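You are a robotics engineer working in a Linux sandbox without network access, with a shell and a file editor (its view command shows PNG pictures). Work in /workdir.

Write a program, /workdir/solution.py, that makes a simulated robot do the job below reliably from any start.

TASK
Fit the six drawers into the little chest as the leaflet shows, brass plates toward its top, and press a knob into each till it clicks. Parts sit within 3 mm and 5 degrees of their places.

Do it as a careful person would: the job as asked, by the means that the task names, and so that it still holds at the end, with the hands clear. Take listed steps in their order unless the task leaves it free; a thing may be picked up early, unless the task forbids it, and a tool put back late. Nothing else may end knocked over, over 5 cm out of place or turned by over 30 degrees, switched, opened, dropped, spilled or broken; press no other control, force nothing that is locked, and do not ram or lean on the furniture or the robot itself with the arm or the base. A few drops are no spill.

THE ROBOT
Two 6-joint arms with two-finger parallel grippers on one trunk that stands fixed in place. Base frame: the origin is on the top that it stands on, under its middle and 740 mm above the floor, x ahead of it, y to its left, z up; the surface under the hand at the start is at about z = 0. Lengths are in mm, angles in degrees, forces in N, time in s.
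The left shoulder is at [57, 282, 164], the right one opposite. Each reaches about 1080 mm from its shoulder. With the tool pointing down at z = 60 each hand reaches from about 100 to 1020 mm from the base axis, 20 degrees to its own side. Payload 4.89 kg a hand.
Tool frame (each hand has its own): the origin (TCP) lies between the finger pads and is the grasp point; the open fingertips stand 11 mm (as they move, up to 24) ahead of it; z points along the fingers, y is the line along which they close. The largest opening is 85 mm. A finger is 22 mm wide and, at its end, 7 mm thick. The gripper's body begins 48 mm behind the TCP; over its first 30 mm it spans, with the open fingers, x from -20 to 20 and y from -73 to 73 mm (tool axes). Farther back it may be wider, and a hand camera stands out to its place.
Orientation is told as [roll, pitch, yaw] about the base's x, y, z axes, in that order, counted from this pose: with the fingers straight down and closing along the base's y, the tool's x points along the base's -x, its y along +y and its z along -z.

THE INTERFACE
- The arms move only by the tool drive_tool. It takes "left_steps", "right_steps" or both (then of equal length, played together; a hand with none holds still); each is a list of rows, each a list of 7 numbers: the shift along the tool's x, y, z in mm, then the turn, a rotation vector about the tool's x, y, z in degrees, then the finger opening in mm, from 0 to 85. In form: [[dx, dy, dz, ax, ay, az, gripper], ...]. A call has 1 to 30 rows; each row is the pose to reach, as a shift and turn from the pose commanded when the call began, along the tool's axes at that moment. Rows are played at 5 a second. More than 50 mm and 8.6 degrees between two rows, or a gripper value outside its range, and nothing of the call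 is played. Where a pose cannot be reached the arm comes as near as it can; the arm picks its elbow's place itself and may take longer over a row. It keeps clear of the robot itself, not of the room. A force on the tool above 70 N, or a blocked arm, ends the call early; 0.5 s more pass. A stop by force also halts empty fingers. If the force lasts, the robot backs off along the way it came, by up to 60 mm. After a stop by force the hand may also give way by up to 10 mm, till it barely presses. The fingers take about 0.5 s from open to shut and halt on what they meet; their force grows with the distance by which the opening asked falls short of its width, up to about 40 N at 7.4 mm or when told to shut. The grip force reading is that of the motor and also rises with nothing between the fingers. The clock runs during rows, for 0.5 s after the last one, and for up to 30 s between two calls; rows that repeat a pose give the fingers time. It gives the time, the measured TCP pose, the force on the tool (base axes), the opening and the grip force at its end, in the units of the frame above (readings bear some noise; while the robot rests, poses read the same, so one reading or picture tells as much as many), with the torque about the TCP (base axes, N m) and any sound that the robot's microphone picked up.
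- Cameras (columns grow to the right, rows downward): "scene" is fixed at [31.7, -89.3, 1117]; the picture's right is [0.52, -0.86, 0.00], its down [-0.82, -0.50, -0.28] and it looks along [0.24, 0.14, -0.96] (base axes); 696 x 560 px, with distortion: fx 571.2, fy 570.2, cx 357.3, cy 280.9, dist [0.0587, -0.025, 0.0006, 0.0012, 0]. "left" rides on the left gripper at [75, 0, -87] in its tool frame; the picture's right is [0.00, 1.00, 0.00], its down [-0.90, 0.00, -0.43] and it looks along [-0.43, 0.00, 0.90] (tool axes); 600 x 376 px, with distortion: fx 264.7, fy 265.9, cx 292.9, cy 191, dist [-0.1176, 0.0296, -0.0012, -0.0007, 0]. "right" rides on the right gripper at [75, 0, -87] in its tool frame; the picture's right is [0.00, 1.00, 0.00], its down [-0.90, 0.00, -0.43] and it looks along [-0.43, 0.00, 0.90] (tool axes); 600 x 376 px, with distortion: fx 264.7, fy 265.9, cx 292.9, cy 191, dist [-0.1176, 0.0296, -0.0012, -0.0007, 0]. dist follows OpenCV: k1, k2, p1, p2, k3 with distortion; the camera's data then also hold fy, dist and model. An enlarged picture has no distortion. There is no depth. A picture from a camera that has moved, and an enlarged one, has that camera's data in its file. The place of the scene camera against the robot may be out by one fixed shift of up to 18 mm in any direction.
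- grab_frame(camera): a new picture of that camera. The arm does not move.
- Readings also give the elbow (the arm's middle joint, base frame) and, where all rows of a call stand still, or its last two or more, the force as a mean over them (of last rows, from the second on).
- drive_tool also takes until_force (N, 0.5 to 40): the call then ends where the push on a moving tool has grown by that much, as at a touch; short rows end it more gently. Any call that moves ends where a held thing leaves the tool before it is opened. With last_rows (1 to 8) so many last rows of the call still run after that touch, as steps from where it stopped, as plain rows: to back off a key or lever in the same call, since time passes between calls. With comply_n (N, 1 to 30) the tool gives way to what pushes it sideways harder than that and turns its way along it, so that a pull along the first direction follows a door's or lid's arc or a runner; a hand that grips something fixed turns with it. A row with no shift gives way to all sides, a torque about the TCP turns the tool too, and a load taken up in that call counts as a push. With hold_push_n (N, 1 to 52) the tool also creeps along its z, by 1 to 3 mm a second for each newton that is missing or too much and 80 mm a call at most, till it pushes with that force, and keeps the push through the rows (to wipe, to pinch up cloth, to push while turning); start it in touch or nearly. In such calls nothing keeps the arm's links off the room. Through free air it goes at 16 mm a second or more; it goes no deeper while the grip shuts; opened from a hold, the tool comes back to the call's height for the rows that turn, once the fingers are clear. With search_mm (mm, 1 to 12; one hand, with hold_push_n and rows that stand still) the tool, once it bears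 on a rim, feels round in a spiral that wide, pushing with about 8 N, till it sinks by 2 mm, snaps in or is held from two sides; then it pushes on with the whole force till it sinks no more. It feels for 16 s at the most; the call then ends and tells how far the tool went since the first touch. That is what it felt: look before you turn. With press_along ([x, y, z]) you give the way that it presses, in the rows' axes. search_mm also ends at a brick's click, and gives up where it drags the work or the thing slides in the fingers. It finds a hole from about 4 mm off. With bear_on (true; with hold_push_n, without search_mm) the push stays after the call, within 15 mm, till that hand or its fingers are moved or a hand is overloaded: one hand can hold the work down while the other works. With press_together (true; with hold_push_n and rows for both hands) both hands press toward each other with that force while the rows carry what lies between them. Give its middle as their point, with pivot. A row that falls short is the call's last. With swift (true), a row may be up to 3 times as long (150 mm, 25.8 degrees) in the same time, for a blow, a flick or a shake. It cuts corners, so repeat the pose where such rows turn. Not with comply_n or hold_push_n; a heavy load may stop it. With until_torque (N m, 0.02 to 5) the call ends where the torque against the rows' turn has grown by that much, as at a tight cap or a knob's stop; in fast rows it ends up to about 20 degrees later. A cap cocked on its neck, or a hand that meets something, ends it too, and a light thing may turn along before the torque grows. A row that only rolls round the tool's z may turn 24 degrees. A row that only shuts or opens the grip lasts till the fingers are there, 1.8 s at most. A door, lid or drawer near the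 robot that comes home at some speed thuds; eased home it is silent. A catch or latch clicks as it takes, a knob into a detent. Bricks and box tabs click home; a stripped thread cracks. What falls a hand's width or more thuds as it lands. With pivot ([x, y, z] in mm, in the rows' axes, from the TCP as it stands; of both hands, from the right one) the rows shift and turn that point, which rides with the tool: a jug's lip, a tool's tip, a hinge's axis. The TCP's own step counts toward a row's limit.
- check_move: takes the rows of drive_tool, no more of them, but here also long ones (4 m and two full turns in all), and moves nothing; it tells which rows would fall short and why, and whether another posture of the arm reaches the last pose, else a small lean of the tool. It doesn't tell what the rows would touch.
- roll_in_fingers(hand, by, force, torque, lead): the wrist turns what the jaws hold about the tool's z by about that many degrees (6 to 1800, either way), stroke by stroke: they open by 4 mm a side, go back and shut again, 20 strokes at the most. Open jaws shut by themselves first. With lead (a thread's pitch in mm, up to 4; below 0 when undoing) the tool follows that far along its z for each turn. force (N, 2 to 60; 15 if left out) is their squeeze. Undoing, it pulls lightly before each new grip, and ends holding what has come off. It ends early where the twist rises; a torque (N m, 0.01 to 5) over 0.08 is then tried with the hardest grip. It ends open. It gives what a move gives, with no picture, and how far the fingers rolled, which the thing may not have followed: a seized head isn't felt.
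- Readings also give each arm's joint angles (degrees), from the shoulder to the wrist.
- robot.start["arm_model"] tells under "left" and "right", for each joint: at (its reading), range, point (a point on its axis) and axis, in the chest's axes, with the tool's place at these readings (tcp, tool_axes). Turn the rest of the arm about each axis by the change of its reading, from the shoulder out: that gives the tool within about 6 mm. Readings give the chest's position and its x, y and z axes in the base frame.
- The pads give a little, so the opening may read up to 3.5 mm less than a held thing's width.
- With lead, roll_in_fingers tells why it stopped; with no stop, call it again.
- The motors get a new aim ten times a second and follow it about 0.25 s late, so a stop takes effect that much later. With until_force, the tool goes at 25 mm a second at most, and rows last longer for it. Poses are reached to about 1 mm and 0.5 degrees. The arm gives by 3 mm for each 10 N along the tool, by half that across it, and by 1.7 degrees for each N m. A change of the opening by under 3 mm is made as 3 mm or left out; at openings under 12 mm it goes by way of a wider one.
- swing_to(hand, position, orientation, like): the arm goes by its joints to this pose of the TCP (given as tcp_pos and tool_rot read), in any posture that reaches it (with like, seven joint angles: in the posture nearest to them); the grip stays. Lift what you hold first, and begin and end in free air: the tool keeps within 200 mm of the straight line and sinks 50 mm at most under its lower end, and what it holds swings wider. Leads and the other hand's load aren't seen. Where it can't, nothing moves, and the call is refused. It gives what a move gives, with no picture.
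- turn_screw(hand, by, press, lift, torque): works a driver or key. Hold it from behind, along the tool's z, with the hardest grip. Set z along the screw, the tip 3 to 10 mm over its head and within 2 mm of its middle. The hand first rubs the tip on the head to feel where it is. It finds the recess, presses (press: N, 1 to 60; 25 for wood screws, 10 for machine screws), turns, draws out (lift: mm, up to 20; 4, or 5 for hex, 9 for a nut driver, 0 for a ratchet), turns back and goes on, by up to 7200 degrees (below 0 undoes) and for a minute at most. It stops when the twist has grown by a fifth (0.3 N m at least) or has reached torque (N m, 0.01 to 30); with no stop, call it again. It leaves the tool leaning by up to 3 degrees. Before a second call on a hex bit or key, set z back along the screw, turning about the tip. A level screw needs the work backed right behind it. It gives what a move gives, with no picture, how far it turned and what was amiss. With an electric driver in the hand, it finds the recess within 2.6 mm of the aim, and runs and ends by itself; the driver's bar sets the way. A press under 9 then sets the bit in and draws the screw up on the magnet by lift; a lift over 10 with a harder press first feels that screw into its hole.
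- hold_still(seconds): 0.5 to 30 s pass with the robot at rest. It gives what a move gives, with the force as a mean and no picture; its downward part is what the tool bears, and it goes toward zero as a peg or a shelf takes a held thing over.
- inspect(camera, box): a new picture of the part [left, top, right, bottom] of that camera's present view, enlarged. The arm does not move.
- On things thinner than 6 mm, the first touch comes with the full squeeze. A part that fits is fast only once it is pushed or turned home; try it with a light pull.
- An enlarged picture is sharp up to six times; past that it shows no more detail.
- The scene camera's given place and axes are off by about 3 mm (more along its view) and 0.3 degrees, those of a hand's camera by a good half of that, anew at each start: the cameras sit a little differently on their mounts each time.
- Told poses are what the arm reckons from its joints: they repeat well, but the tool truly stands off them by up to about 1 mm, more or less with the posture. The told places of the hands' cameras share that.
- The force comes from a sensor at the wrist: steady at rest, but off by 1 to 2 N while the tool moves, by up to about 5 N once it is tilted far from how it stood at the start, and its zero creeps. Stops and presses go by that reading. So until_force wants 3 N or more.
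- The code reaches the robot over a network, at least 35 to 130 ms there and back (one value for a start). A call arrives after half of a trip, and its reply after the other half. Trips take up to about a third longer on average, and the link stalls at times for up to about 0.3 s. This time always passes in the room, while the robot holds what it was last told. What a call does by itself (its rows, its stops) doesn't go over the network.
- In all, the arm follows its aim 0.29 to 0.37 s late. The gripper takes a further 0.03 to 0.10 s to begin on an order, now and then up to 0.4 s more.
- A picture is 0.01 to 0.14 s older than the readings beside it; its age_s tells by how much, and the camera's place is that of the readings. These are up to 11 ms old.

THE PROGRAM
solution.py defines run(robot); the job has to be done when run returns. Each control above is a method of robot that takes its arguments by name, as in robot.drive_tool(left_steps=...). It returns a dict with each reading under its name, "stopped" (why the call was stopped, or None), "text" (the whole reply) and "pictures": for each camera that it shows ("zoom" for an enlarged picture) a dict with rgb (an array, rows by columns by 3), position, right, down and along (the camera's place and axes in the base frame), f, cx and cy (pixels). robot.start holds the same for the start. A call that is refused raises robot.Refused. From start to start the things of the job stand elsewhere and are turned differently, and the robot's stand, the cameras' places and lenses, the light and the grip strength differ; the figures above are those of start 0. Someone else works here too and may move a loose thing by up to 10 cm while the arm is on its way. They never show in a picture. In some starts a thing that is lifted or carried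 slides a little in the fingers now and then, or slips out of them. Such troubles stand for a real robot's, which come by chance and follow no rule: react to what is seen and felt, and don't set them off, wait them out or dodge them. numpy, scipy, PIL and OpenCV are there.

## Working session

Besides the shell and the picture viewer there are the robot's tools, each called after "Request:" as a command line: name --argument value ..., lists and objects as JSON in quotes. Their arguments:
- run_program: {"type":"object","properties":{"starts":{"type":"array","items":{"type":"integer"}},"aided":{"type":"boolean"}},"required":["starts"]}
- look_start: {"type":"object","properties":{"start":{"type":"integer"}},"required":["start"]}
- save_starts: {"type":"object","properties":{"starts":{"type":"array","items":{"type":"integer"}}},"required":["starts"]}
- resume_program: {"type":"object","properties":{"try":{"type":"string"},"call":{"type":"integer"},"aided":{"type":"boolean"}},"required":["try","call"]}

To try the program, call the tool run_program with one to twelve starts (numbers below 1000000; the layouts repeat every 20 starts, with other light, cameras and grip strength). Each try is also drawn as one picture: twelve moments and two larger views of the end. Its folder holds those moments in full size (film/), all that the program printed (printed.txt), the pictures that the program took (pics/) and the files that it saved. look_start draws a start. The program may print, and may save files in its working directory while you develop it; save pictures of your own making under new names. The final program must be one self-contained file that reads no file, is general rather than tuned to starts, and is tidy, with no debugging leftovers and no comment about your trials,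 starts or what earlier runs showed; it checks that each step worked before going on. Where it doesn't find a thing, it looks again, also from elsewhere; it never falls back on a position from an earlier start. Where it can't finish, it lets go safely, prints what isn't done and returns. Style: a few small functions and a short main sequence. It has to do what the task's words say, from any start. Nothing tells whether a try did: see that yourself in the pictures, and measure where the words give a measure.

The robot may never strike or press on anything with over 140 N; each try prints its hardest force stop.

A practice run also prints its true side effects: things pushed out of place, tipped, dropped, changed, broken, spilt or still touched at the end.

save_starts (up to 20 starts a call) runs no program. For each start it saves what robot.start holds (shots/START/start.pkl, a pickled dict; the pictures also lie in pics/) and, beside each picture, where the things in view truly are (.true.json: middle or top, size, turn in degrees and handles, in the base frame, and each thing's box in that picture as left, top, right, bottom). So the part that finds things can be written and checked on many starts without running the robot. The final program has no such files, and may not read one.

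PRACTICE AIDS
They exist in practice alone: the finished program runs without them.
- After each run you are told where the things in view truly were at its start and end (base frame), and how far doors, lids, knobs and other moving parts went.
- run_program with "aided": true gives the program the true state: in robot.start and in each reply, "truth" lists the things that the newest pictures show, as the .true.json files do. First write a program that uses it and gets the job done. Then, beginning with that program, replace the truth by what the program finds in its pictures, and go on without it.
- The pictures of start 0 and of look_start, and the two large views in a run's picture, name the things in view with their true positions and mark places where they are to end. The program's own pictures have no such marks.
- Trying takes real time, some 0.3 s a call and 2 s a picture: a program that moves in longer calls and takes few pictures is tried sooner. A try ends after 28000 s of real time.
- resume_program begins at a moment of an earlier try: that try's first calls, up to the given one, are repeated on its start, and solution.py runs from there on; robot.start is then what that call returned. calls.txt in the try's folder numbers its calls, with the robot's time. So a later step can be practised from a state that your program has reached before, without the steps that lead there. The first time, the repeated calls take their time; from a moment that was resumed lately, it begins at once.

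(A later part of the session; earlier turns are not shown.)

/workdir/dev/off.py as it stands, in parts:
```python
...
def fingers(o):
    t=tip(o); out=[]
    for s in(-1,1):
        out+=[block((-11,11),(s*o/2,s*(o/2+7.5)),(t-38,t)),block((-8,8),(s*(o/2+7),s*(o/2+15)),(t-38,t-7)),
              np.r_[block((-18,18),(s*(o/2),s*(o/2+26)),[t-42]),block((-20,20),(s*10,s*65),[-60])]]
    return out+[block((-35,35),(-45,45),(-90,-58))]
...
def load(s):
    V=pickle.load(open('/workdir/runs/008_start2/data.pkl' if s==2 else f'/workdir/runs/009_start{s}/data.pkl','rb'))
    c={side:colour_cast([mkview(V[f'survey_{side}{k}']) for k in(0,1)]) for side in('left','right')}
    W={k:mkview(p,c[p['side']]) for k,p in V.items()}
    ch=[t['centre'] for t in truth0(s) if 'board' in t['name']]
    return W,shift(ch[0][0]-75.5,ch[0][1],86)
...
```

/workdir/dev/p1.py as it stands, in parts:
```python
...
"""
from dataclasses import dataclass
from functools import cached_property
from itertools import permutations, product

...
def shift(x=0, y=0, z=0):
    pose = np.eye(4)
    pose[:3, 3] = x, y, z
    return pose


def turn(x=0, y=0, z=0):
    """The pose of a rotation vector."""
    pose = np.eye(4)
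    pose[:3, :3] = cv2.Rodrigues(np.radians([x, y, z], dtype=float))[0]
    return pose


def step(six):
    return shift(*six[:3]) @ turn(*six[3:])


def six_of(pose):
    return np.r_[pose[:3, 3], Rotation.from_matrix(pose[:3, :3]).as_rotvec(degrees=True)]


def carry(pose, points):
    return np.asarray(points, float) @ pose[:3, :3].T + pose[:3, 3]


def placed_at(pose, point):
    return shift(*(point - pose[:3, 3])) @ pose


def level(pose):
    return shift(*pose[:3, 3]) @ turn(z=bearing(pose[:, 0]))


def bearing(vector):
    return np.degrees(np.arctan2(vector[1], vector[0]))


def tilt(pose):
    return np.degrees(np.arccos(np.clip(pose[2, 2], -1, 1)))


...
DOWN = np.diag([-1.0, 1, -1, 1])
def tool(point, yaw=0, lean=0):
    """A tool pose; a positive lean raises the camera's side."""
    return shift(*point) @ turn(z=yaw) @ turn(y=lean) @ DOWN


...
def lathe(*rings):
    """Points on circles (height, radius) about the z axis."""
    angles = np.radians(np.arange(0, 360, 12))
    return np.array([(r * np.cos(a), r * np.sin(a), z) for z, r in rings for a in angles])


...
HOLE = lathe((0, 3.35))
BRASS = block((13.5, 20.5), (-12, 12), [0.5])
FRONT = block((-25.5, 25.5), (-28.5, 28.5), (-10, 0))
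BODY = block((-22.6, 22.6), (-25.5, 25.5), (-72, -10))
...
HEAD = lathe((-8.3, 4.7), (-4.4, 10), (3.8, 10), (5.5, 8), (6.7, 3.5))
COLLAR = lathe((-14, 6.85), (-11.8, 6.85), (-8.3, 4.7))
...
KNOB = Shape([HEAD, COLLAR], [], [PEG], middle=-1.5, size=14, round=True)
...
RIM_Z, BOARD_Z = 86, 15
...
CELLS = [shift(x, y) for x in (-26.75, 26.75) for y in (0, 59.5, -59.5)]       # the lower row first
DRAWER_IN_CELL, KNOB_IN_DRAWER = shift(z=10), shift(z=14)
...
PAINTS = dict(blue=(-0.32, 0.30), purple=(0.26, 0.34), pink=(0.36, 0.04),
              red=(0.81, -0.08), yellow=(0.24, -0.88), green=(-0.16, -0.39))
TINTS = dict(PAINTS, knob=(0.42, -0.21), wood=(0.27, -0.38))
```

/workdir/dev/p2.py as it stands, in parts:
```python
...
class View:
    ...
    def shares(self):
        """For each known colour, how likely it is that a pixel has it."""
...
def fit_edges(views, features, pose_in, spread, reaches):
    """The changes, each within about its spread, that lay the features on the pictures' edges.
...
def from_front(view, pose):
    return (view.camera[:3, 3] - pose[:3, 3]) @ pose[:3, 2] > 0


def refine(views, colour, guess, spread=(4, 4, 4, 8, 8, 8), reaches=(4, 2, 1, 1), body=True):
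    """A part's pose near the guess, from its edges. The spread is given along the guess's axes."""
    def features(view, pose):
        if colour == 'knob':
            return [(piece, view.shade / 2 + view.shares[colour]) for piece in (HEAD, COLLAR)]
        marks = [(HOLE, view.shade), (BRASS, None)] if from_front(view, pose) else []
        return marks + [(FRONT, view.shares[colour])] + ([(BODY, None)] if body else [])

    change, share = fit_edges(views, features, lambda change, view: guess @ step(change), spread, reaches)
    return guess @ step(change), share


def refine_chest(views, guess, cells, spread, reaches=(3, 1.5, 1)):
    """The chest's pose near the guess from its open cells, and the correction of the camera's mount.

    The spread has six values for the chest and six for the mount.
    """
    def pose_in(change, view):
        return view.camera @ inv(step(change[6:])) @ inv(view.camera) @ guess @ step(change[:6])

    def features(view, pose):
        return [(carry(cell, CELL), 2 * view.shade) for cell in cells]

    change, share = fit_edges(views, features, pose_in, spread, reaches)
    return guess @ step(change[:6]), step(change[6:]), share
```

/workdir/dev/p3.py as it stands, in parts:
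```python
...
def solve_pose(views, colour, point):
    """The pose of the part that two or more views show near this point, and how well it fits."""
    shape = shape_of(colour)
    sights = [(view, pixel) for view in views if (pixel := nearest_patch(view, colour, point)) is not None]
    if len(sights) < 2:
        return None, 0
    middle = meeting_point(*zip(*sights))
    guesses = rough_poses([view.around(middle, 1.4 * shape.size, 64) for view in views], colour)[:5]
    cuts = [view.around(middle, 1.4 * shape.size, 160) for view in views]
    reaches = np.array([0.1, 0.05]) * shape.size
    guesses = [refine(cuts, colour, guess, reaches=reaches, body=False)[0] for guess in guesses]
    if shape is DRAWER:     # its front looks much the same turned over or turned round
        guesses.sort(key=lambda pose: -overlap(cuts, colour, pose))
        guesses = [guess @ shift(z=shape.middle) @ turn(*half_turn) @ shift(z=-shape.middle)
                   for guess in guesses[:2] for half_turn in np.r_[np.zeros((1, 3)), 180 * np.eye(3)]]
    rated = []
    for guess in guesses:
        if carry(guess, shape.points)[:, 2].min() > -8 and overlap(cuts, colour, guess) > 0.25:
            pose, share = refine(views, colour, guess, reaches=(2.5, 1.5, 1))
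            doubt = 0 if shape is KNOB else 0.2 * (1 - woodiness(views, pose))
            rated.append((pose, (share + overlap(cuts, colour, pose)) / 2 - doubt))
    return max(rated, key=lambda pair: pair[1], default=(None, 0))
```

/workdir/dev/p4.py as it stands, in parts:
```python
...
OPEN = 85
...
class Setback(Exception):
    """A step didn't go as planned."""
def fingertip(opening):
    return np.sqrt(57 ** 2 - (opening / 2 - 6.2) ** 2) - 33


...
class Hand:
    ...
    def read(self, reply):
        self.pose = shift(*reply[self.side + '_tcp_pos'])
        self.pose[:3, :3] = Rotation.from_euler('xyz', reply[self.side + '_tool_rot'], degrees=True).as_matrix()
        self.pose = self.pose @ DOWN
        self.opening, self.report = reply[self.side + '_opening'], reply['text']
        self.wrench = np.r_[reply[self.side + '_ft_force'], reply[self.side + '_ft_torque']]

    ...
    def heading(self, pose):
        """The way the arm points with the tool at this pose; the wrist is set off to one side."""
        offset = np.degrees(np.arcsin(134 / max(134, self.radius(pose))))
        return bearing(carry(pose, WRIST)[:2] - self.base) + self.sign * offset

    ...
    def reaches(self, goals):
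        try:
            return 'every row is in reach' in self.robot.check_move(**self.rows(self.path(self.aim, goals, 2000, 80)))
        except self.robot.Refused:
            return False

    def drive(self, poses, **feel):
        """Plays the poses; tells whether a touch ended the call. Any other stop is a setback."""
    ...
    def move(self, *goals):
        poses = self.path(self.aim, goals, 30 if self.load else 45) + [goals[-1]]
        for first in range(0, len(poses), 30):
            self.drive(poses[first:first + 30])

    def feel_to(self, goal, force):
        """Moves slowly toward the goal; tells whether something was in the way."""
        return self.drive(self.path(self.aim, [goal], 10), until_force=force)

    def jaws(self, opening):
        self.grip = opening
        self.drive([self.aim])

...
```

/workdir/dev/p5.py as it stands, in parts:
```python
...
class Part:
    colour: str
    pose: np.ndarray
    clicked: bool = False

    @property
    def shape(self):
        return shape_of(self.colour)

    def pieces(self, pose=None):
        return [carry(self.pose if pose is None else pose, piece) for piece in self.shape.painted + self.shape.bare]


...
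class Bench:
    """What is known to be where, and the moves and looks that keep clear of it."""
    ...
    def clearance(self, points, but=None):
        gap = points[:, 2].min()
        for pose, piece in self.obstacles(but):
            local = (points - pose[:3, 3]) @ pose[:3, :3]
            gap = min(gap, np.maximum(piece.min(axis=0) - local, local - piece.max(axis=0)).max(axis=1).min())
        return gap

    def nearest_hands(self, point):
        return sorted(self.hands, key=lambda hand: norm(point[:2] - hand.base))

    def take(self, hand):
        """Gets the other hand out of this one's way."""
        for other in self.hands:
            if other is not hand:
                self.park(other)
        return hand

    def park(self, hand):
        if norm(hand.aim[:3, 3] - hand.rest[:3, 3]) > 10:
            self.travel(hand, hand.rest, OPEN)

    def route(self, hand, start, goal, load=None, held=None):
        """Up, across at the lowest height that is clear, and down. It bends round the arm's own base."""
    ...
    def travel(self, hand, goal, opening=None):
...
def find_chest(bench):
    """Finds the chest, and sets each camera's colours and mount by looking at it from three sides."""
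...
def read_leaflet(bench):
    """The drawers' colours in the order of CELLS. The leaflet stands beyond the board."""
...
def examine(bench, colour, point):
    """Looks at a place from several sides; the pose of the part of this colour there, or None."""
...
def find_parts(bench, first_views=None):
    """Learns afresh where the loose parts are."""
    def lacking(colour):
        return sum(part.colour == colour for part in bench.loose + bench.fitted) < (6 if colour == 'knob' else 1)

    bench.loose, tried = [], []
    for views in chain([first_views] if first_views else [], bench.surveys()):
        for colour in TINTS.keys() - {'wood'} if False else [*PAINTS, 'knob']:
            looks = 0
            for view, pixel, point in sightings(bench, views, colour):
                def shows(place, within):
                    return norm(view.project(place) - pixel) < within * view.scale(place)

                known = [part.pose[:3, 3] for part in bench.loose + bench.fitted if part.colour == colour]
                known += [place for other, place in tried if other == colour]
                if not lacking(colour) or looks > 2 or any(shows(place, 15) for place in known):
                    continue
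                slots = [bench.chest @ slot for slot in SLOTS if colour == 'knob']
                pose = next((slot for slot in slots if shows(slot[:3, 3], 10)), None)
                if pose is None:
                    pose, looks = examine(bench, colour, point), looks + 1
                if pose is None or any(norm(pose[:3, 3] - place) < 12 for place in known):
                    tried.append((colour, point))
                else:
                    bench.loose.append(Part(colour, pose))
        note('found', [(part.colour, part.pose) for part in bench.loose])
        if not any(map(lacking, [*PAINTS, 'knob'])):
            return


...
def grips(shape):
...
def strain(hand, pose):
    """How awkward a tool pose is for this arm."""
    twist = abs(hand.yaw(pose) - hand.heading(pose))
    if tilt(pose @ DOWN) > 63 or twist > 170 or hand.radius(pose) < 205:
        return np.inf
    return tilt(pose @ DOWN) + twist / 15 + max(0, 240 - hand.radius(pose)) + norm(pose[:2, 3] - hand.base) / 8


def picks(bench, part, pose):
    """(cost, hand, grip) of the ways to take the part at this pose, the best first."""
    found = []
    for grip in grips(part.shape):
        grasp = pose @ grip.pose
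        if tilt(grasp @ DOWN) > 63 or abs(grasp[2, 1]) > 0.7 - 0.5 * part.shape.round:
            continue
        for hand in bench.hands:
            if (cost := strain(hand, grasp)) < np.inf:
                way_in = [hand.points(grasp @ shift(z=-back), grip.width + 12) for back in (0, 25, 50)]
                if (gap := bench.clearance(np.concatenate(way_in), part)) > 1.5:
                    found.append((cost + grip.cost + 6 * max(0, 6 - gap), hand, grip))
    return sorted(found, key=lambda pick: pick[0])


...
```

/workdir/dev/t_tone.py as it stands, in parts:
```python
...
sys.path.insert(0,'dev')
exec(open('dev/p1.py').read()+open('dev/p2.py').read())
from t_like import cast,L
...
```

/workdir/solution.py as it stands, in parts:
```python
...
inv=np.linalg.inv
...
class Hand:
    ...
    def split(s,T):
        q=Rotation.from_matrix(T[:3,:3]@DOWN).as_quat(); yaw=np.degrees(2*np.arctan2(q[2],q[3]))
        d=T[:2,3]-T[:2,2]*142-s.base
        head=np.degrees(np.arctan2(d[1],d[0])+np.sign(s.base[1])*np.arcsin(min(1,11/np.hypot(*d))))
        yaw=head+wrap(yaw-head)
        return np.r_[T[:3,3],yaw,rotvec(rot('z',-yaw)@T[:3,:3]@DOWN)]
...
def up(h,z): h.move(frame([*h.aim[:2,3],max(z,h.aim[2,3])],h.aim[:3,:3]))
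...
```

```bash
cd /workdir && python3 - <<'E'
s=open('dev/p1.py').read()
s=s.replace("from dataclasses import dataclass\nfrom functools import cached_property\nfrom itertools import permutations, product",
"from dataclasses import dataclass, replace\nfrom functools import cache, cached_property\nfrom itertools import chain, islice, pairwise, permutations, product")
open('dev/p1.py','w').write(s)

s=open('dev/p2.py').read()
a=s.index("def refine(views"); b=s.index("def refine_chest")
s=s[:a]+'''def refine(views, colour, guess, spread=(4, 4, 4, 8, 8, 8), reaches=(4, 2, 1, 1), body=None, axes=np.eye(4)):
    """A part's pose near the guess, from its edges. The spread is given along the axes.

    A drawer's body is used if `body` says how to tell it: by 'any' edge or as 'wood'.
    """
    def features(view, pose):
        if colour == 'knob':
            return [(piece, view.shade / 2 + view.shares[colour]) for piece in (HEAD, COLLAR)]
        marks = [(HOLE, view.shade), (BRASS, None)] if from_front(view, pose) else []
        return marks + [(FRONT, view.shares[colour])] + ([(BODY, view.shares.get(body))] if body else [])

    def pose_in(change, view=None):
        return frame @ step(change) @ local

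    frame = placed_at(axes, guess[:3, 3])
    local = inv(frame) @ guess
    change, share = fit_edges(views, features, pose_in, spread, reaches)
    return pose_in(change), share


'''+s[b:]
open('dev/p2.py','w').write(s)
s=open('dev/p3.py').read()
s=s.replace("reaches=reaches, body=False)","reaches=reaches)").replace("reaches=(2.5, 1.5, 1))","reaches=(2.5, 1.5, 1), body='any')")
open('dev/p3.py','w').write(s)

s=open('dev/p5.py').read()
s=s.replace("for colour in TINTS.keys() - {'wood'} if False else [*PAINTS, 'knob']:","for colour in [*PAINTS, 'knob']:")
s=s.replace("    pose: np.ndarray\n    clicked: bool = False","    pose: np.ndarray        # where it rests, or last rested\n    clicked: bool = False")
s=s.replace('''    def pieces(self, pose=None):
        return [carry(self.pose if pose is None else pose, piece) for piece in self.shape.painted + self.shape.bare]
''','''    def pieces(self, pose):
        return [carry(pose, piece) for piece in self.shape.painted + self.shape.bare]
''')
a=s.index("def picks(bench")
s=s[:a]+'''def picks(bench, part, pose, leans):
    """(cost, hand, grip) of the ways to take the part at this pose with a lean in that range."""
    ways = [(grip.cost + strain(hand, grasp), hand, grip) for grip in grips(part.shape) for hand in bench.hands
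            if leans[0] <= grip.lean <= leans[1] and (grasp := pose @ grip.pose)[2, 2] < -0.45
            and abs(grasp[2, 1]) < (0.2 if part.shape.round else 0.7)]
    for cost, hand, grip in sorted((way for way in ways if way[0] < np.inf), key=lambda way: way[0]):
        way_in = [hand.points(pose @ grip.pose @ shift(z=-back), grip.width + 12) for back in (0, 25, 50)]
        if (gap := bench.clearance(np.concatenate(way_in), part)) > 1.5:
            yield cost + 6 * max(0, 6 - gap), hand, grip


def resting_poses(bench, part, attitudes):
    """(cost, pose) of the part in these attitudes on free spots of the board."""
    spots = [carry(bench.chest, (x, y, BOARD_Z - RIM_Z)) for x in range(50, 201, 30) for y in range(-360, 361, 30)]
    spots.sort(key=lambda spot: norm(spot - part.pose[:3, 3]))
    for room in (105, 75, 50):
        disc = lathe(*((6, radius) for radius in range(room, 0, -15)))
        for spot in islice((spot for spot in spots if bench.clearance(spot + disc, part) > 3), 0, 18, 6):
            for attitude, yaw in product(attitudes, range(0, 360, 30)):
                pose = turn(z=yaw) @ attitude
                points = carry(pose, part.shape.points)
                yield 105 - room, shift(*(spot - (*points[:, :2].mean(axis=0), points[:, 2].min()))) @ pose


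def stages(bench, part, home):
    """(leans, goals): the part goes home if a grip allows it, else upright, else on its side."""
    if part.shape is KNOB:
        yield (-40, 35), [(0, home @ turn(z=yaw)) for yaw in range(0, 360, 30)]
        sides = [turn(y=90)]
    else:
        yield (-10, 30), [(0, home)]
        yield (-40, 45), list(resting_poses(bench, part, [np.eye(4)]))
        sides = [turn(y=90), turn(y=-90), turn(x=90), turn(x=-90)]
    yield (-180, 180), list(resting_poses(bench, part, sides))


def plan(bench, part, home):
    """A hand, a grip and a goal for the part's next move."""
    for leans, goals in stages(bench, part, home):
        options = [(cost + extra + strain(hand, goal @ grip.pose), hand, grip, goal)
                   for cost, hand, grip in islice(picks(bench, part, part.pose, leans), 40)
                   for extra, goal in goals if (goal @ grip.pose)[2, 2] < -0.45]
        usable = []
        for cost, hand, grip, goal in sorted(options, key=lambda option: option[0]):
            drop = release_height(bench, hand, part, goal @ grip.pose, grip.width)
            if cost < np.inf and drop <= (18 if goal is home else 0) and (
                    tilt(goal) < 45 or any(picks(bench, part, goal, (-40, 40)))):
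                usable.append((cost + 2 * drop, hand, grip, goal))
            if len(usable) >= 40 or cost == np.inf:
                break
        for cost, hand, grip, goal in sorted(usable, key=lambda option: option[0]):
            grasp, release = part.pose @ grip.pose, shift(z=16 * (goal is home)) @ goal @ grip.pose
            hover, lifted = grasp @ shift(z=-50), drawn_out(part, grasp)
            way = bench.route(bench.take(hand), hand.aim, hover) + [grasp, lifted]
            if hand.reaches(way + bench.route(hand, lifted, shift(z=70) @ release, part, inv(grip.pose)) + [release]):
                note('plan', part.colour, hand.side, grip.width, grip.lean, grip.cost, cost, grasp, release, goal)
                return hand, grip, goal
    raise Setback('no grip was found')


def release_height(bench, hand, part, pose, width):
    """How far above this tool pose the fingers have room to let go."""
    points = hand.points(pose, width + 7)
    return next((rise for rise in (0, 3, 6, 9, 12, 16, 18) if bench.clearance(points + (0, 0, rise), part) > 1.4), 99)


def drawn_out(part, grasp):
    """The tool's pose after the first lift, which runs along the part's axis in case it is in a cell or a hole."""
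    way = part.pose[:3, 2] if tilt(part.pose) < 45 else np.array([0, 0, 1])
    return shift(*way * (15 if part.shape is KNOB else 65)) @ grasp


# ---------------------------------------------------------------- handling

def pick_up(bench, hand, part, grip):
    bench.travel(hand, part.pose @ grip.pose @ shift(z=-50), grip.width + 12)
    view = hand.view(part.pose[:3, 3], 15 + 1.3 * part.shape.size)
    lean = 0.3 if tilt(part.pose) < 1 else 3
    pose, share = refine([view], part.colour, part.pose, (2, 2, 0.7, lean, lean, 3))
    note('hover', part.colour, six_of(inv(part.pose) @ pose), share)
    if share < 0.5 or norm(pose[:3, 3] - part.pose[:3, 3]) > 5:
        raise Setback('a part is not where it was')
    grasp = placed_at(part.pose, pose[:3, 3]) @ grip.pose if part.shape.round else pose @ grip.pose
    hand.move(grasp @ shift(z=-32))
    if hand.feel_to(grasp, 6):
        raise Setback('the fingers met something on the way in')
    hand.jaws(0)
    if abs(hand.opening - grip.width) > 4:
        raise Setback('the fingers did not close on the part')
    hand.load, hand.held = part, inv(grip.pose)
    hand.move(drawn_out(part, grasp))


def measure_load(hand, view=None):
    """Finds anew how the part sits in the fingers, between which it can slide and swing."""
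    part, guess = hand.load, hand.pose @ hand.held
    view = view or hand.view(carry(guess, (0, 0, -0.5 * part.shape.size)), 1.6 * part.shape.size)
    spread = (3, 0.7, 3, 0.3, 4, 0.3) if part.shape is KNOB else (3, 1, 3, 1, 3, 1)
    enough = 0.55 if part.shape is KNOB else 0.75
    best = guess, 0
    for pitch, slide in product((0, 12, -12, 25, -25), (0, 6, -6)):
        frame = placed_at(hand.pose, carry(guess, (0, 0, part.shape.middle)))
        start = frame @ shift(z=slide) @ turn(y=pitch) @ inv(frame) @ guess
        fit = refine([view], part.colour, start, spread, (5, 2.5, 1.5, 1), 'wood', hand.pose)
        best = max(best, fit, key=lambda pair: pair[1])
        if best[1] > enough:
            break
    note('load', part.colour, six_of(inv(guess) @ best[0]), best[1], pitch, slide)
    if best[1] < 0.6 * enough:
        raise Setback('the part in the fingers could not be made out')
    hand.held = inv(hand.pose) @ best[0]


def let_go(hand):
    part, hand.load = hand.load, None
    part.pose = hand.pose @ hand.held
    hand.jaws(min(OPEN, hand.opening + 7))
    hand.move(hand.aim @ shift(z=-55))


def set_down(bench, hand, goal):
    bench.travel(hand, shift(z=15) @ goal @ inv(hand.held))
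    with suppress(Setback):
        measure_load(hand)
        hand.move(shift(z=8) @ goal @ inv(hand.held))
    if hand.load:
        hand.feel_to(shift(z=-1) @ goal @ inv(hand.held), 3)
        let_go(hand)


def look_past_load(bench, hand, goal, rise, back, target, half):
    """Holds the part above and beside its goal; a view of the target, with the part masked out."""
    above = shift(z=rise) @ goal @ inv(hand.held)
    bench.travel(hand, shift(*-back * level(above)[:3, 0]) @ above)
    view = hand.view(target, half)
    measure_load(hand, view if hand.load.shape is KNOB else None)
    return replace(view, blockers=view.blockers + hand.load.pieces(hand.pose @ hand.held))


def insert_drawer(bench, hand, cell):
    home = bench.chest @ cell @ DRAWER_IN_CELL
    view = look_past_load(bench, hand, home, 82, 60, (bench.chest @ cell)[:3, 3], 45)
    view = replace(view, blockers=view.blockers + [carry(part.pose, FRONT) for part in bench.fitted])
    seen, _, share = refine_chest([view], bench.chest @ cell, [np.eye(4)], [2, 2, 0.3, 0, 0, 1] + [0] * 6)
    note('cell', six_of(inv(bench.chest @ cell) @ seen), share)
    home = seen @ DRAWER_IN_CELL if share > 0.5 else home
    for _ in range(5):
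        hand.move(shift(z=78) @ home @ inv(hand.held))
        measure_load(hand)
        seat = home @ inv(hand.held)
        hand.move(shift(z=65) @ seat)
        before = hand.wrench
        note('aimed', six_of(inv(home) @ hand.pose @ hand.held), carry(inv(home) @ hand.pose @ hand.held, (0, 0, -72)))
        if not hand.feel_to(shift(z=52) @ seat, 4) or hand.pose[2, 3] < seat[2, 3] + 58:
            hand.feel_to(shift(z=release_height(bench, hand, hand.load, seat, hand.opening)) @ seat, 15)
            return let_go(hand)
        torque = (hand.wrench - before)[3:5]        # its way tells which edge of the drawer met the rim
        note('RIM', hand.wrench - before)
        home = shift(*np.array([torque[1], -torque[0]]) * 0.9 / (norm(torque) + 1e-3)) @ home
    raise Setback('a drawer would not enter its cell')


def insert_knob(bench, hand, goal, drawer):
    knob = hand.load
    for _ in range(3):
        view = look_past_load(bench, hand, goal, 26, 16, drawer.pose[:3, 3] + (0, 0, 12), 42)
        knobs = [carry(part.pose, HEAD) for part in bench.fitted if part.shape is KNOB]
        seen, share = refine([replace(view, blockers=view.blockers + knobs)], drawer.colour, drawer.pose,
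                             (1.5, 1.5, 0.3, 0, 0, 1), (3, 1.5, 1))
        note('hole', six_of(inv(drawer.pose) @ seen), share)
        goal = placed_at(goal, ((seen if share > 0.4 else drawer.pose) @ KNOB_IN_DRAWER)[:3, 3])
        seat = goal @ inv(hand.held)
        hand.move(shift(z=16) @ seat, shift(z=10) @ seat)
        hand.drive([hand.aim] * 5, hold_push_n=25, search_mm=4, press_along=(-hand.aim[2, :3]).tolist())
        knob.clicked = 'heard: snap' in hand.report
        note('pressed', knob.clicked, six_of(inv(seat) @ hand.pose))
        if not knob.clicked:
            measure_load(hand)
        if knob.clicked or (hand.pose @ hand.held)[2, 3] < goal[2, 3] + 4.5:
            return let_go(hand)
    raise Setback('a knob would not enter its hole')


def seen_at(hand, part, home):
    """The pose of a part that was just let go at its home, or None if it isn't there."""
    view = hand.view(home[:3, 3], 10 + 1.2 * part.shape.size)
    spread = (1, 1, 2, 1, 1, 0) if part.shape is KNOB else (1, 1, 2, 0.3, 0.3, 1)
    pose, share = refine([view], part.colour, home, spread, (3, 1.5, 1))
    note('seen', part.colour, six_of(inv(home) @ pose), share)
    return pose if share > (0.5 if part.shape is KNOB else 0.7) else None


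def has_entered(part, home):
    off = six_of(inv(home) @ part.pose)
    if part.shape is KNOB:
        return norm(off[:2]) < 3 and abs(off[2]) < 5 and tilt(part.pose) < 20
    return norm(off[:2]) < 4 and off[2] < 55 and norm(off[3:]) < 5


def is_home(part, home):
    return has_entered(part, home) and (part.clicked if part.shape is KNOB else part.pose[2, 3] < home[2, 3] + 1.8)


def push_home(bench, part, home):
    """Presses on a part that stands in its cell or hole with the tips of the shut fingers."""
    hand = bench.take(bench.nearest_hands(home[:3, 3])[0])
    top, force = part.shape.points[:, 2].max(), 35 if part.shape is KNOB else 20
    touch = tool(part.pose[:3, 3] + (0, 0, top + fingertip(0)), hand.heading(tool(home[:3, 3])))
    bench.travel(hand, shift(z=6) @ touch, 0)
    firm = hand.feel_to(shift(z=home[2, 3] - part.pose[2, 3] - force / 2) @ touch, force)
    note('PUSHED', firm, 'snap' in hand.report, hand.pose[2, 3] - touch[2, 3])
    part.clicked = 'heard: snap' in hand.report or firm and hand.pose[2, 3] - top - fingertip(0) < home[2, 3] + 1
    hand.move(shift(z=55) @ touch)
    hand.jaws(50)
    return hand


def bring(bench, part, home, insert):
    """Moves the part one stage nearer to its home. Returns the hand that did it."""
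    hand, grip, goal = plan(bench, part, home)
    pick_up(bench, hand, part, grip)
    if norm(goal[:3, 3] - home[:3, 3]) < 1:
        insert(hand, goal)
    else:
        set_down(bench, hand, goal)
    return hand


def make_safe(bench):
    """Puts back what is held and draws the hands up."""
    for hand in bench.hands:
        with suppress(Setback):
            if hand.load:
                set_down(bench, hand, hand.load.pose)
        with suppress(Setback):
            if hand.aim[2, 3] < 200 and not hand.load:
                hand.jaws(min(OPEN, max(hand.grip, hand.opening + 7)))
                hand.move(hand.aim @ shift(z=-40))


def fit(bench, colour, home, insert):
    """Gets a part of this colour home, whatever befalls it on the way. Returns it, or None."""
    for _ in range(9):
        try:
            parts = [part for part in bench.loose if part.colour == colour]
            if not parts:
                raise Setback('a part is missing')
            part = min(parts, key=lambda part: (not has_entered(part, home), part.pose[2, 3] < RIM_Z, part.pose[1, 3]))
            hand = push_home(bench, part, home) if has_entered(part, home) else bring(bench, part, home, insert)
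            pose = seen_at(hand, part, home) if has_entered(part, home) else None
            pose = examine(bench, colour, part.pose[:3, 3]) if pose is None else pose
            if pose is None:
                raise Setback('a part is not where it was let go')
            part.pose = pose
            if is_home(part, home):
                part.pose = level(placed_at(pose, [*pose[:2, 3], home[2, 3]]))
                bench.loose.remove(part)
                bench.fitted.append(part)
                return part
        except Setback as setback:
            note('SETBACK', colour, setback)
            make_safe(bench)
            with suppress(Setback):
                find_parts(bench)
    return None


def assemble(bench):
    first_views = find_chest(bench)
    colours = read_leaflet(bench)
    find_parts(bench, first_views)
    drawers = []
    for colour, cell in zip(colours, CELLS):
        drawer = fit(bench, colour, bench.chest @ cell @ DRAWER_IN_CELL, lambda hand, _: insert_drawer(bench, hand, cell))
        if drawer:
            drawers.append(drawer)
        else:
            print(f'Not done: the {colour} drawer is not in its cell.')
    for drawer in sorted(drawers, key=lambda part: part.pose[1, 3]):
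        if not fit(bench, 'knob', drawer.pose @ KNOB_IN_DRAWER, lambda hand, goal: insert_knob(bench, hand, goal, drawer)):
            print(f'Not done: the {drawer.colour} drawer has no knob.')


def run(robot):
    bench = Bench(robot)
    try:
        assemble(bench)
    except (Setback, robot.Refused) as trouble:
        print(f'Not done: the chest is not assembled, as {trouble}.')
    make_safe(bench)
    for hand in bench.hands:
        with suppress(Setback):
            bench.park(hand)
'''
open('dev/p5.py','w').write(s)
s=open('dev/p1.py').read()
s=s.replace("from dataclasses import","from contextlib import suppress\nfrom dataclasses import")
open('dev/p1.py','w').write(s)
E
cat > dev/hooks.py <<'E'


# ================================================================ development hooks
import pickle, time, traceback
VIEWS = []
CLOCK = [0]


def fmt(x):
    if isinstance(x, np.ndarray) and x.shape == (4, 4):
        if x[2, 2] < -0.3:
            return '<%s yaw %.0f tilt %.0f>' % (fmt(x[:3, 3]), bearing(x[:, 1]) - 90, tilt(x @ DOWN)) + ('' if tilt(x @ DOWN) < 1 else 'v')
        return '<%s>' % fmt(six_of(x)) if tilt(x) < 8 else '<%s tilt %.0f to %.0f xz %.2f>' % (fmt(x[:3, 3]), tilt(x), bearing(x[:, 2]), x[2, 0])
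    if isinstance(x, (np.ndarray, list, tuple)):
        return '[' + ' '.join(fmt(v) for v in x) + ']'
    if isinstance(x, (float, np.floating)):
        return ('%.2f' if abs(x) < 1 else '%.1f') % x
    return str(x)


def note(*a):
    with open('log.txt', 'a') as f:
        print('#', *map(fmt, a), 'v%d' % (len(VIEWS) - 1), file=f)


def note_drive(hand, poses, reply, feel):
    extra = [l for l in reply['text'].split('\n') if not l.startswith(('left_', 'right_', 'chest ', 'clock', hand.side + ' joints'))]
    with open('log.txt', 'a') as f:
        print(' ', hand.side[0], reply['clock'], fmt(hand.pose), 'err', fmt(hand.pose[:3, 3] - poses[-1][:3, 3]), 'F', fmt(hand.wrench[:3]), 'o', hand.opening,
              *(['feel'] if feel else []), extra or '', file=f)


def note_view(hand, view):
    VIEWS.append(dict(jpg=cv2.imencode('.png', np.uint8(view.rgb))[1], camera=view.camera, focal=view.focal, centre=view.centre, cast=view.cast,
                      blockers=view.blockers, tool=hand.pose, side=hand.side, held=hand.held if hand.load else None, opening=hand.opening))


real_run = run


def run(robot):
    t0 = time.process_time()
    try:
        real_run(robot)
    except Exception:
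        print(traceback.format_exc()[-900:])
    finally:
        pickle.dump(VIEWS, open('views.pkl', 'wb'))
        lines = open('log.txt').read().split('\n')
        print('cpu %.0f' % (time.process_time() - t0), 'views', len(VIEWS), *[l[2:70] + ';' for l in lines if l.startswith(('# SETBACK', '# RIM', '# PUSHED'))][:8])
E
cat > dev/build.sh <<'E'
#!/bin/bash
cd /workdir; cat dev/p1.py dev/p2.py dev/p3.py dev/p4.py dev/p5.py dev/hooks.py "$@" > solution.py; python3 -c "import ast;ast.parse(open('solution.py').read())"; python3 -m pyflakes solution.py 2>/dev/null; wc -l solution.py
E
chmod +x dev/build.sh; dev/build.sh; df -h /workdir | tail -1
```

```text
1275 solution.py
/dev/vda        252G  1.9G   80G   3% /
```

```bash
cd /workdir && ls dev runs && wc -l dev/*.py && cat dev/build.sh && cat dev/p1.py dev/p2.py
```

```text
dev:
aided.py
base0.py
base1.py
build.sh
cols.py
fit1.py
hooks.py
meas.py
meas2.py
off.py
p1.py
p2.py
p3.py
p4.py
p5.py
sheet.py
t_edge.py
t_like.py
t_like2.py
t_tone.py
t_tone2.py
tone.py
vsheet.py

runs:
002_start0
003_start0
004_start0
005_start0
006_start0
006_start20
006_start40
007_start2
008_start2
009_start21
009_start32
009_start40
009_start43
009_start57
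009_start66
   97 dev/aided.py
   49 dev/base0.py
   80 dev/base1.py
   48 dev/cols.py
   33 dev/fit1.py
   50 dev/hooks.py
   60 dev/meas.py
   33 dev/meas2.py
   40 dev/off.py
  134 dev/p1.py
  225 dev/p2.py
  140 dev/p3.py
  170 dev/p4.py
  556 dev/p5.py
   10 dev/sheet.py
   14 dev/t_edge.py
   20 dev/t_like.py
   21 dev/t_like2.py
   19 dev/t_tone.py
   19 dev/t_tone2.py
   23 dev/tone.py
   12 dev/vsheet.py
 1853 total
#!/bin/bash
cd /workdir; cat dev/p1.py dev/p2.py dev/p3.py dev/p4.py dev/p5.py dev/hooks.py "$@" > solution.py; python3 -c "import ast;ast.parse(open('solution.py').read())"; python3 -m pyflakes solution.py 2>/dev/null; wc -l solution.py
"""Fit six drawers into the little chest as its leaflet shows and press a knob into each.

Lengths are in mm and angles in degrees; poses are 4x4 matrices in the base frame.
"""
from contextlib import suppress
from dataclasses import dataclass, replace
from functools import cache, cached_property
from itertools import chain, islice, pairwise, permutations, product

import cv2
import numpy as np
from numpy.linalg import inv, norm
from scipy.ndimage import gaussian_filter1d
from scipy.optimize import least_squares
from scipy.spatial.transform import Rotation


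# ---------------------------------------------------------------- poses

def shift(x=0, y=0, z=0):
    pose = np.eye(4)
    pose[:3, 3] = x, y, z
    return pose


def turn(x=0, y=0, z=0):
    """The pose of a rotation vector."""
    pose = np.eye(4)
    pose[:3, :3] = cv2.Rodrigues(np.radians([x, y, z], dtype=float))[0]
    return pose


def step(six):
    return shift(*six[:3]) @ turn(*six[3:])


def six_of(pose):
    return np.r_[pose[:3, 3], Rotation.from_matrix(pose[:3, :3]).as_rotvec(degrees=True)]


def carry(pose, points):
    return np.asarray(points, float) @ pose[:3, :3].T + pose[:3, 3]


def placed_at(pose, point):
    return shift(*(point - pose[:3, 3])) @ pose


def level(pose):
    return shift(*pose[:3, 3]) @ turn(z=bearing(pose[:, 0]))


def bearing(vector):
    return np.degrees(np.arctan2(vector[1], vector[0]))


def tilt(pose):
    return np.degrees(np.arccos(np.clip(pose[2, 2], -1, 1)))


def wrap(angle):
    return (angle + 180) % 360 - 180


DOWN = np.diag([-1.0, 1, -1, 1])


def tool(point, yaw=0, lean=0):
    """A tool pose; a positive lean raises the camera's side."""
    return shift(*point) @ turn(z=yaw) @ turn(y=lean) @ DOWN


# ---------------------------------------------------------------- the kit

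def block(xs, ys, zs):
    return np.array(list(product(xs, ys, zs)), float)


def lathe(*rings):
    """Points on circles (height, radius) about the z axis."""
    angles = np.radians(np.arange(0, 360, 12))
    return np.array([(r * np.cos(a), r * np.sin(a), z) for z, r in rings for a in angles])


@dataclass(eq=False)
class Shape:
    """A part as convex pieces. In its place, its z points out of the chest and its x to the chest's top."""
    painted: list       # the pieces in the part's colour
    marks: list         # other colours on its front
    bare: list          # plain wood behind the painted pieces
    middle: float       # z of the middle of the paint
    size: float         # how far the paint reaches from there
    round: bool

    @cached_property
    def points(self):
        return np.concatenate(self.painted + self.bare)


HOLE = lathe((0, 3.35))
BRASS = block((13.5, 20.5), (-12, 12), [0.5])
FRONT = block((-25.5, 25.5), (-28.5, 28.5), (-10, 0))
BODY = block((-22.6, 22.6), (-25.5, 25.5), (-72, -10))
WALLS = [BODY[BODY[:, 0] < 0], BODY[BODY[:, 1] < 0], BODY[BODY[:, 1] > 0], BODY[BODY[:, 2] < -10]]
DRAWER = Shape([FRONT], [HOLE, BRASS], WALLS, middle=-5, size=39, round=False)

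HEAD = lathe((-8.3, 4.7), (-4.4, 10), (3.8, 10), (5.5, 8), (6.7, 3.5))
COLLAR = lathe((-14, 6.85), (-11.8, 6.85), (-8.3, 4.7))
PEG = lathe((-21.7, 2), (-20.5, 3), (-14, 3))
KNOB = Shape([HEAD, COLLAR], [], [PEG], middle=-1.5, size=14, round=True)

# The chest's frame lies in the middle of its rim; the board and the racks are fixed to it.
RIM_Z, BOARD_Z = 86, 15
CELL = block((-23.25, 23.25), (-26.25, 26.25), [0])
CELLS = [shift(x, y) for x in (-26.75, 26.75) for y in (0, 59.5, -59.5)]       # the lower row first
DRAWER_IN_CELL, KNOB_IN_DRAWER = shift(z=10), shift(z=14)
SLOTS = [shift(-34.5, side * y, -45) for side in (-1, 1) for y in (200, 270, 340)]
BOARD = block((-100, 251), (-430, 430), (-86, -71))
FIXTURES = [BOARD,
            block((-57, 57), (-93, 93), (-71, 0)),          # carcass
            block((57, 66), (-99, 99), (-71, 6)),           # cornice
            block((-77, -57), (-85, 85), (-71, -2)),        # feet
            block((-70, 76), (-104, 104), (-71, -52)),      # cradle
            block((-53, -16), (182, 358), (-71, -59)),      # racks
            block((-53, -16), (-358, -182), (-71, -59))]

# The leaflet's frame lies in the middle of its view from above, with x up the sheet.
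SHEET = block((-70, 232), (-78, 350), (-10, 2))
SHEET_SLOPE, PANEL_Z = 63, 61

# Colours as (log red/green, log blue/green), with grey at zero.
PAINTS = dict(blue=(-0.32, 0.30), purple=(0.26, 0.34), pink=(0.36, 0.04),
              red=(0.81, -0.08), yellow=(0.24, -0.88), green=(-0.16, -0.39))
TINTS = dict(PAINTS, knob=(0.42, -0.21), wood=(0.27, -0.38))


# ---------------------------------------------------------------- pictures

def tints_of(rgb):
    rgb = cv2.GaussianBlur(rgb, (0, 0), 0.8)
    levels = np.log(rgb + 2) - 0.1 * np.log(270 - rgb)      # undoes the fading of bright tones
    return levels[..., [0, 2]] - levels[..., 1:2]


def colour_cast(views):
    """A camera's cast, from the wooden board that fills much of these views."""
    tints = np.concatenate([tints_of(view.rgb).reshape(-1, 2) for view in views])
    wood = np.array(TINTS['wood'])
    for radius in (0.25, 0.15, 0.1, 0.1):
        wood = np.median(tints[norm(tints - wood, axis=1) < radius], axis=0)
    return wood - TINTS['wood']


def fill(mask, pixels, value):
    hull = cv2.convexHull(np.rint(np.clip(pixels, -9999, 9999) * 16).astype(np.int32))
    cv2.fillConvexPoly(mask, hull, value, cv2.LINE_8, 4)


def sample(image, pixels):
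    flat = pixels.reshape(len(pixels), -1, 2).astype(np.float32)
    values = cv2.remap(image, flat, None, cv2.INTER_LINEAR, borderMode=cv2.BORDER_REPLICATE)
    return values.reshape(pixels.shape[:-1] + image.shape[2:])


@dataclass(eq=False)
class View:
    """An undistorted picture, its camera, and the convex pieces that stand in front of the scene."""
    rgb: np.ndarray
    camera: np.ndarray
    focal: float
    centre: np.ndarray
    cast: np.ndarray
    blockers: list

    def project(self, points):
        local = (points - self.camera[:3, 3]) @ self.camera[:3, :3]
        return self.centre + self.focal * local[..., :2] / np.maximum(local[..., 2:], 1)

    def ray(self, pixel):
        way = self.camera[:3, :3] @ np.r_[(pixel - self.centre) / self.focal, 1]
        return way / norm(way)

    def at_height(self, pixel, z):
        way = self.ray(pixel)
        return self.camera[:3, 3] + way * (z - self.camera[2, 3]) / way[2]

    def scale(self, point):
        """Pixels for each mm at this point."""
        return self.focal / ((point - self.camera[:3, 3]) @ self.camera[:3, 2])

    def around(self, point, half, size=96):
        """A small square cut-out that reaches `half` mm from the point."""
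        zoom = size / (2 * half * self.scale(point))
        offset = size / 2 - zoom * self.project(point)
        rgb = cv2.GaussianBlur(self.rgb, (0, 0), max(0.3, 0.4 / zoom))
        rgb = cv2.warpAffine(rgb, np.c_[zoom * np.eye(2), offset], (size, size))
        return View(rgb, self.camera, zoom * self.focal, zoom * self.centre + offset, self.cast, self.blockers)

    def flattened(self, image, plane, size):
        """The image as it lies on the plane's x and y, one mm to a pixel, centred on its origin."""
        x, y = np.meshgrid(np.arange(size[0]) - size[0] // 2, np.arange(size[1]) - size[1] // 2)
        pixels = self.project(carry(plane, np.stack([x, y, 0 * x], axis=-1)))
        return cv2.remap(image, np.float32(pixels), None, cv2.INTER_LINEAR)

    @cached_property
    def free(self):
        """1 where the scene is seen."""
        mask = (self.rgb.max(axis=2) > 0).astype(np.float32)
        for piece in self.blockers:
            fill(mask, self.project(piece), 0)
        return mask

    @cached_property
    def shade(self):
        return -np.log(cv2.GaussianBlur(self.rgb.mean(axis=2), (0, 0), 0.8) + 4)

    @cached_property
    def tints(self):
        return tints_of(self.rgb) - np.float32(self.cast)

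    @cached_property
    def shares(self):
        """For each known colour, how likely it is that a pixel has it."""
        tints = self.tints
        cost = dict(grey=(norm(tints - np.float32([0.02, -0.03]), axis=2) / 0.075) ** 2)
        for name, (red, blue) in TINTS.items():
            strength = np.hypot(red, blue)
            along = tints @ np.float32([red, blue]) / strength ** 2
            across = tints @ np.float32([-blue, red]) / strength
            slack = dict(pink=0.3, knob=0.3, wood=0.35).get(name, 0.2)
            cost[name] = (across / (0.045 + 0.04 * strength)) ** 2 + ((along - 1) / slack) ** 2
        odds = {name: np.exp(-value / 2).astype(np.float32) for name, value in cost.items()}
        total = sum(odds.values()) + 0.002
        return {name: value / total * self.free for name, value in odds.items()}

    def blobs(self, colour):
        """(pixel, area) of the patches of this colour."""
        mask = cv2.morphologyEx(np.uint8(self.shares[colour] > 0.5), cv2.MORPH_OPEN, np.ones((3, 3)))
        _, _, stats, pixels = cv2.connectedComponentsWithStats(mask)
        return list(zip(pixels[1:], stats[1:, cv2.CC_STAT_AREA]))


# ---------------------------------------------------------------- poses from edges

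def outline(view, pose, piece, spacing=6):
    """Points on the outline of a convex piece, and their outward normals in the picture."""
    pixels = view.project(carry(pose, piece))
    ring = cv2.convexHull(np.float32(pixels), returnPoints=False)[:, 0]
    ring = np.r_[ring, ring[0]]
    sides = np.diff(pixels[ring], axis=0)
    run = np.r_[0, np.cumsum(norm(sides, axis=1) + 1e-6)]
    count = int(np.clip(run[-1] / spacing, 12, 120))
    at = (np.arange(count) + 0.5) * run[-1] / count
    along = sides[np.searchsorted(run, at) - 1]
    normals = along[:, ::-1] * [1, -1] / (norm(along, axis=1, keepdims=True) + 1e-6)
    return np.stack([np.interp(at, run, piece[ring, axis]) for axis in range(3)], axis=1), normals


def nearest_edges(view, pixels, normals, reach, cue):
    """The best edge within reach along each normal, and its weight. The cue is higher on its inside."""
    steps = np.arange(-reach - 4, reach + 4.1, 0.5)
    lines = pixels[:, None] + normals[:, None] * steps[:, None]
    band = lines[:, :, None] + (normals[:, ::-1] * [1, -1])[:, None, None] * np.arange(-2, 3)[:, None]
    slope = norm(gaussian_filter1d(np.sqrt(sample(view.rgb, band).mean(axis=2) + 2), 2, axis=1, order=1), axis=2)
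    merit = slope * (slope >= np.roll(slope, 1, 1)) * (slope >= np.roll(slope, -1, 1)) * (abs(steps) <= reach)
    if cue is not None:
        cues = sample(cue, band).mean(axis=2)
        merit *= np.clip(2 * (np.roll(cues, 6, 1) - np.roll(cues, -6, 1)), 0, 1)
    rows = np.arange(len(pixels))
    best = np.clip((merit * np.exp(-(steps / reach) ** 2 / 2)).argmax(axis=1), 1, len(steps) - 2)
    before, peak, after = (slope[rows, best + k] for k in (-1, 0, 1))
    offset = steps[best] + np.clip(0.25 * (after - before) / (2 * peak - before - after + 1e-9), -0.5, 0.5)
    return pixels + normals * offset[:, None], np.clip(merit[rows, best] / 0.08 - 0.25, 0, 1)


def match_edges(view, pose, features, reach):
    """Model points, found edge points, normals and weights; each feature hides those after it."""
    free = cv2.erode(view.free, np.ones((5, 5)), borderValue=0)
    matches = []
    for piece, cue in features:
        points, normals = outline(view, pose, piece)
        pixels = view.project(carry(pose, points))
        seen = sample(free, pixels[:, None])[:, 0] > 0.99
        found, weights = nearest_edges(view, pixels, normals, max(2, reach * view.scale(pose[:3, 3])), cue)
        matches.append([values[seen] for values in (points, found, normals, weights)])
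        fill(free, view.project(carry(pose, piece)), 0)
    return [np.concatenate(values) for values in zip(*matches)]


def fit_edges(views, features, pose_in, spread, reaches):
    """The changes, each within about its spread, that lay the features on the pictures' edges.

    pose_in(changes, view) gives the model's pose and features(view, pose) its (piece, cue) pairs.
    Also returns the share of the outline that has an edge under it.
    """
    spread = np.array(spread, float)
    units = np.zeros(len(spread))

    def misses(units, view, points, found, normals):
        pose = pose_in(units * spread, view)
        return ((view.project(carry(pose, points)) - found) * normals).sum(axis=1) / view.scale(pose[:3, 3])

    for reach in reaches:
        poses = [pose_in(units * spread, view) for view in views]
        matches = [match_edges(view, pose, features(view, pose), reach) for view, pose in zip(views, poses)]
        slack = max(0.25, reach / 4)

        def residuals(units):
            errors = [misses(units, view, *match[:3]) / slack for view, match in zip(views, matches)]
            robust = [np.sign(e) * np.sqrt(np.log1p(e * e) * match[3] / 4) for e, match in zip(errors, matches)]
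            return np.concatenate(robust + [units])

        units = least_squares(residuals, units, method='lm', max_nfev=150).x
    hits = np.concatenate([(abs(misses(units, view, *match[:3])) < 0.7) * (match[3] > 0.3)
                           for view, match in zip(views, matches)])
    return units * spread, hits.sum() / (len(hits) + 3)


def shape_of(colour):
    return KNOB if colour == 'knob' else DRAWER


def from_front(view, pose):
    return (view.camera[:3, 3] - pose[:3, 3]) @ pose[:3, 2] > 0


def refine(views, colour, guess, spread=(4, 4, 4, 8, 8, 8), reaches=(4, 2, 1, 1), body=None, axes=np.eye(4)):
    """A part's pose near the guess, from its edges. The spread is given along the axes.

    A drawer's body is used if `body` says how to tell it: by 'any' edge or as 'wood'.
    """
    def features(view, pose):
        if colour == 'knob':
            return [(piece, view.shade / 2 + view.shares[colour]) for piece in (HEAD, COLLAR)]
        marks = [(HOLE, view.shade), (BRASS, None)] if from_front(view, pose) else []
        return marks + [(FRONT, view.shares[colour])] + ([(BODY, view.shares.get(body))] if body else [])

    def pose_in(change, view=None):
        return frame @ step(change) @ local

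    frame = placed_at(axes, guess[:3, 3])
    local = inv(frame) @ guess
    change, share = fit_edges(views, features, pose_in, spread, reaches)
    return pose_in(change), share


def refine_chest(views, guess, cells, spread, reaches=(3, 1.5, 1)):
    """The chest's pose near the guess from its open cells, and the correction of the camera's mount.

    The spread has six values for the chest and six for the mount.
    """
    def pose_in(change, view):
        return view.camera @ inv(step(change[6:])) @ inv(view.camera) @ guess @ step(change[:6])

    def features(view, pose):
        return [(carry(cell, CELL), 2 * view.shade) for cell in cells]

    change, share = fit_edges(views, features, pose_in, spread, reaches)
    return guess @ step(change[:6]), step(change[6:]), share
```

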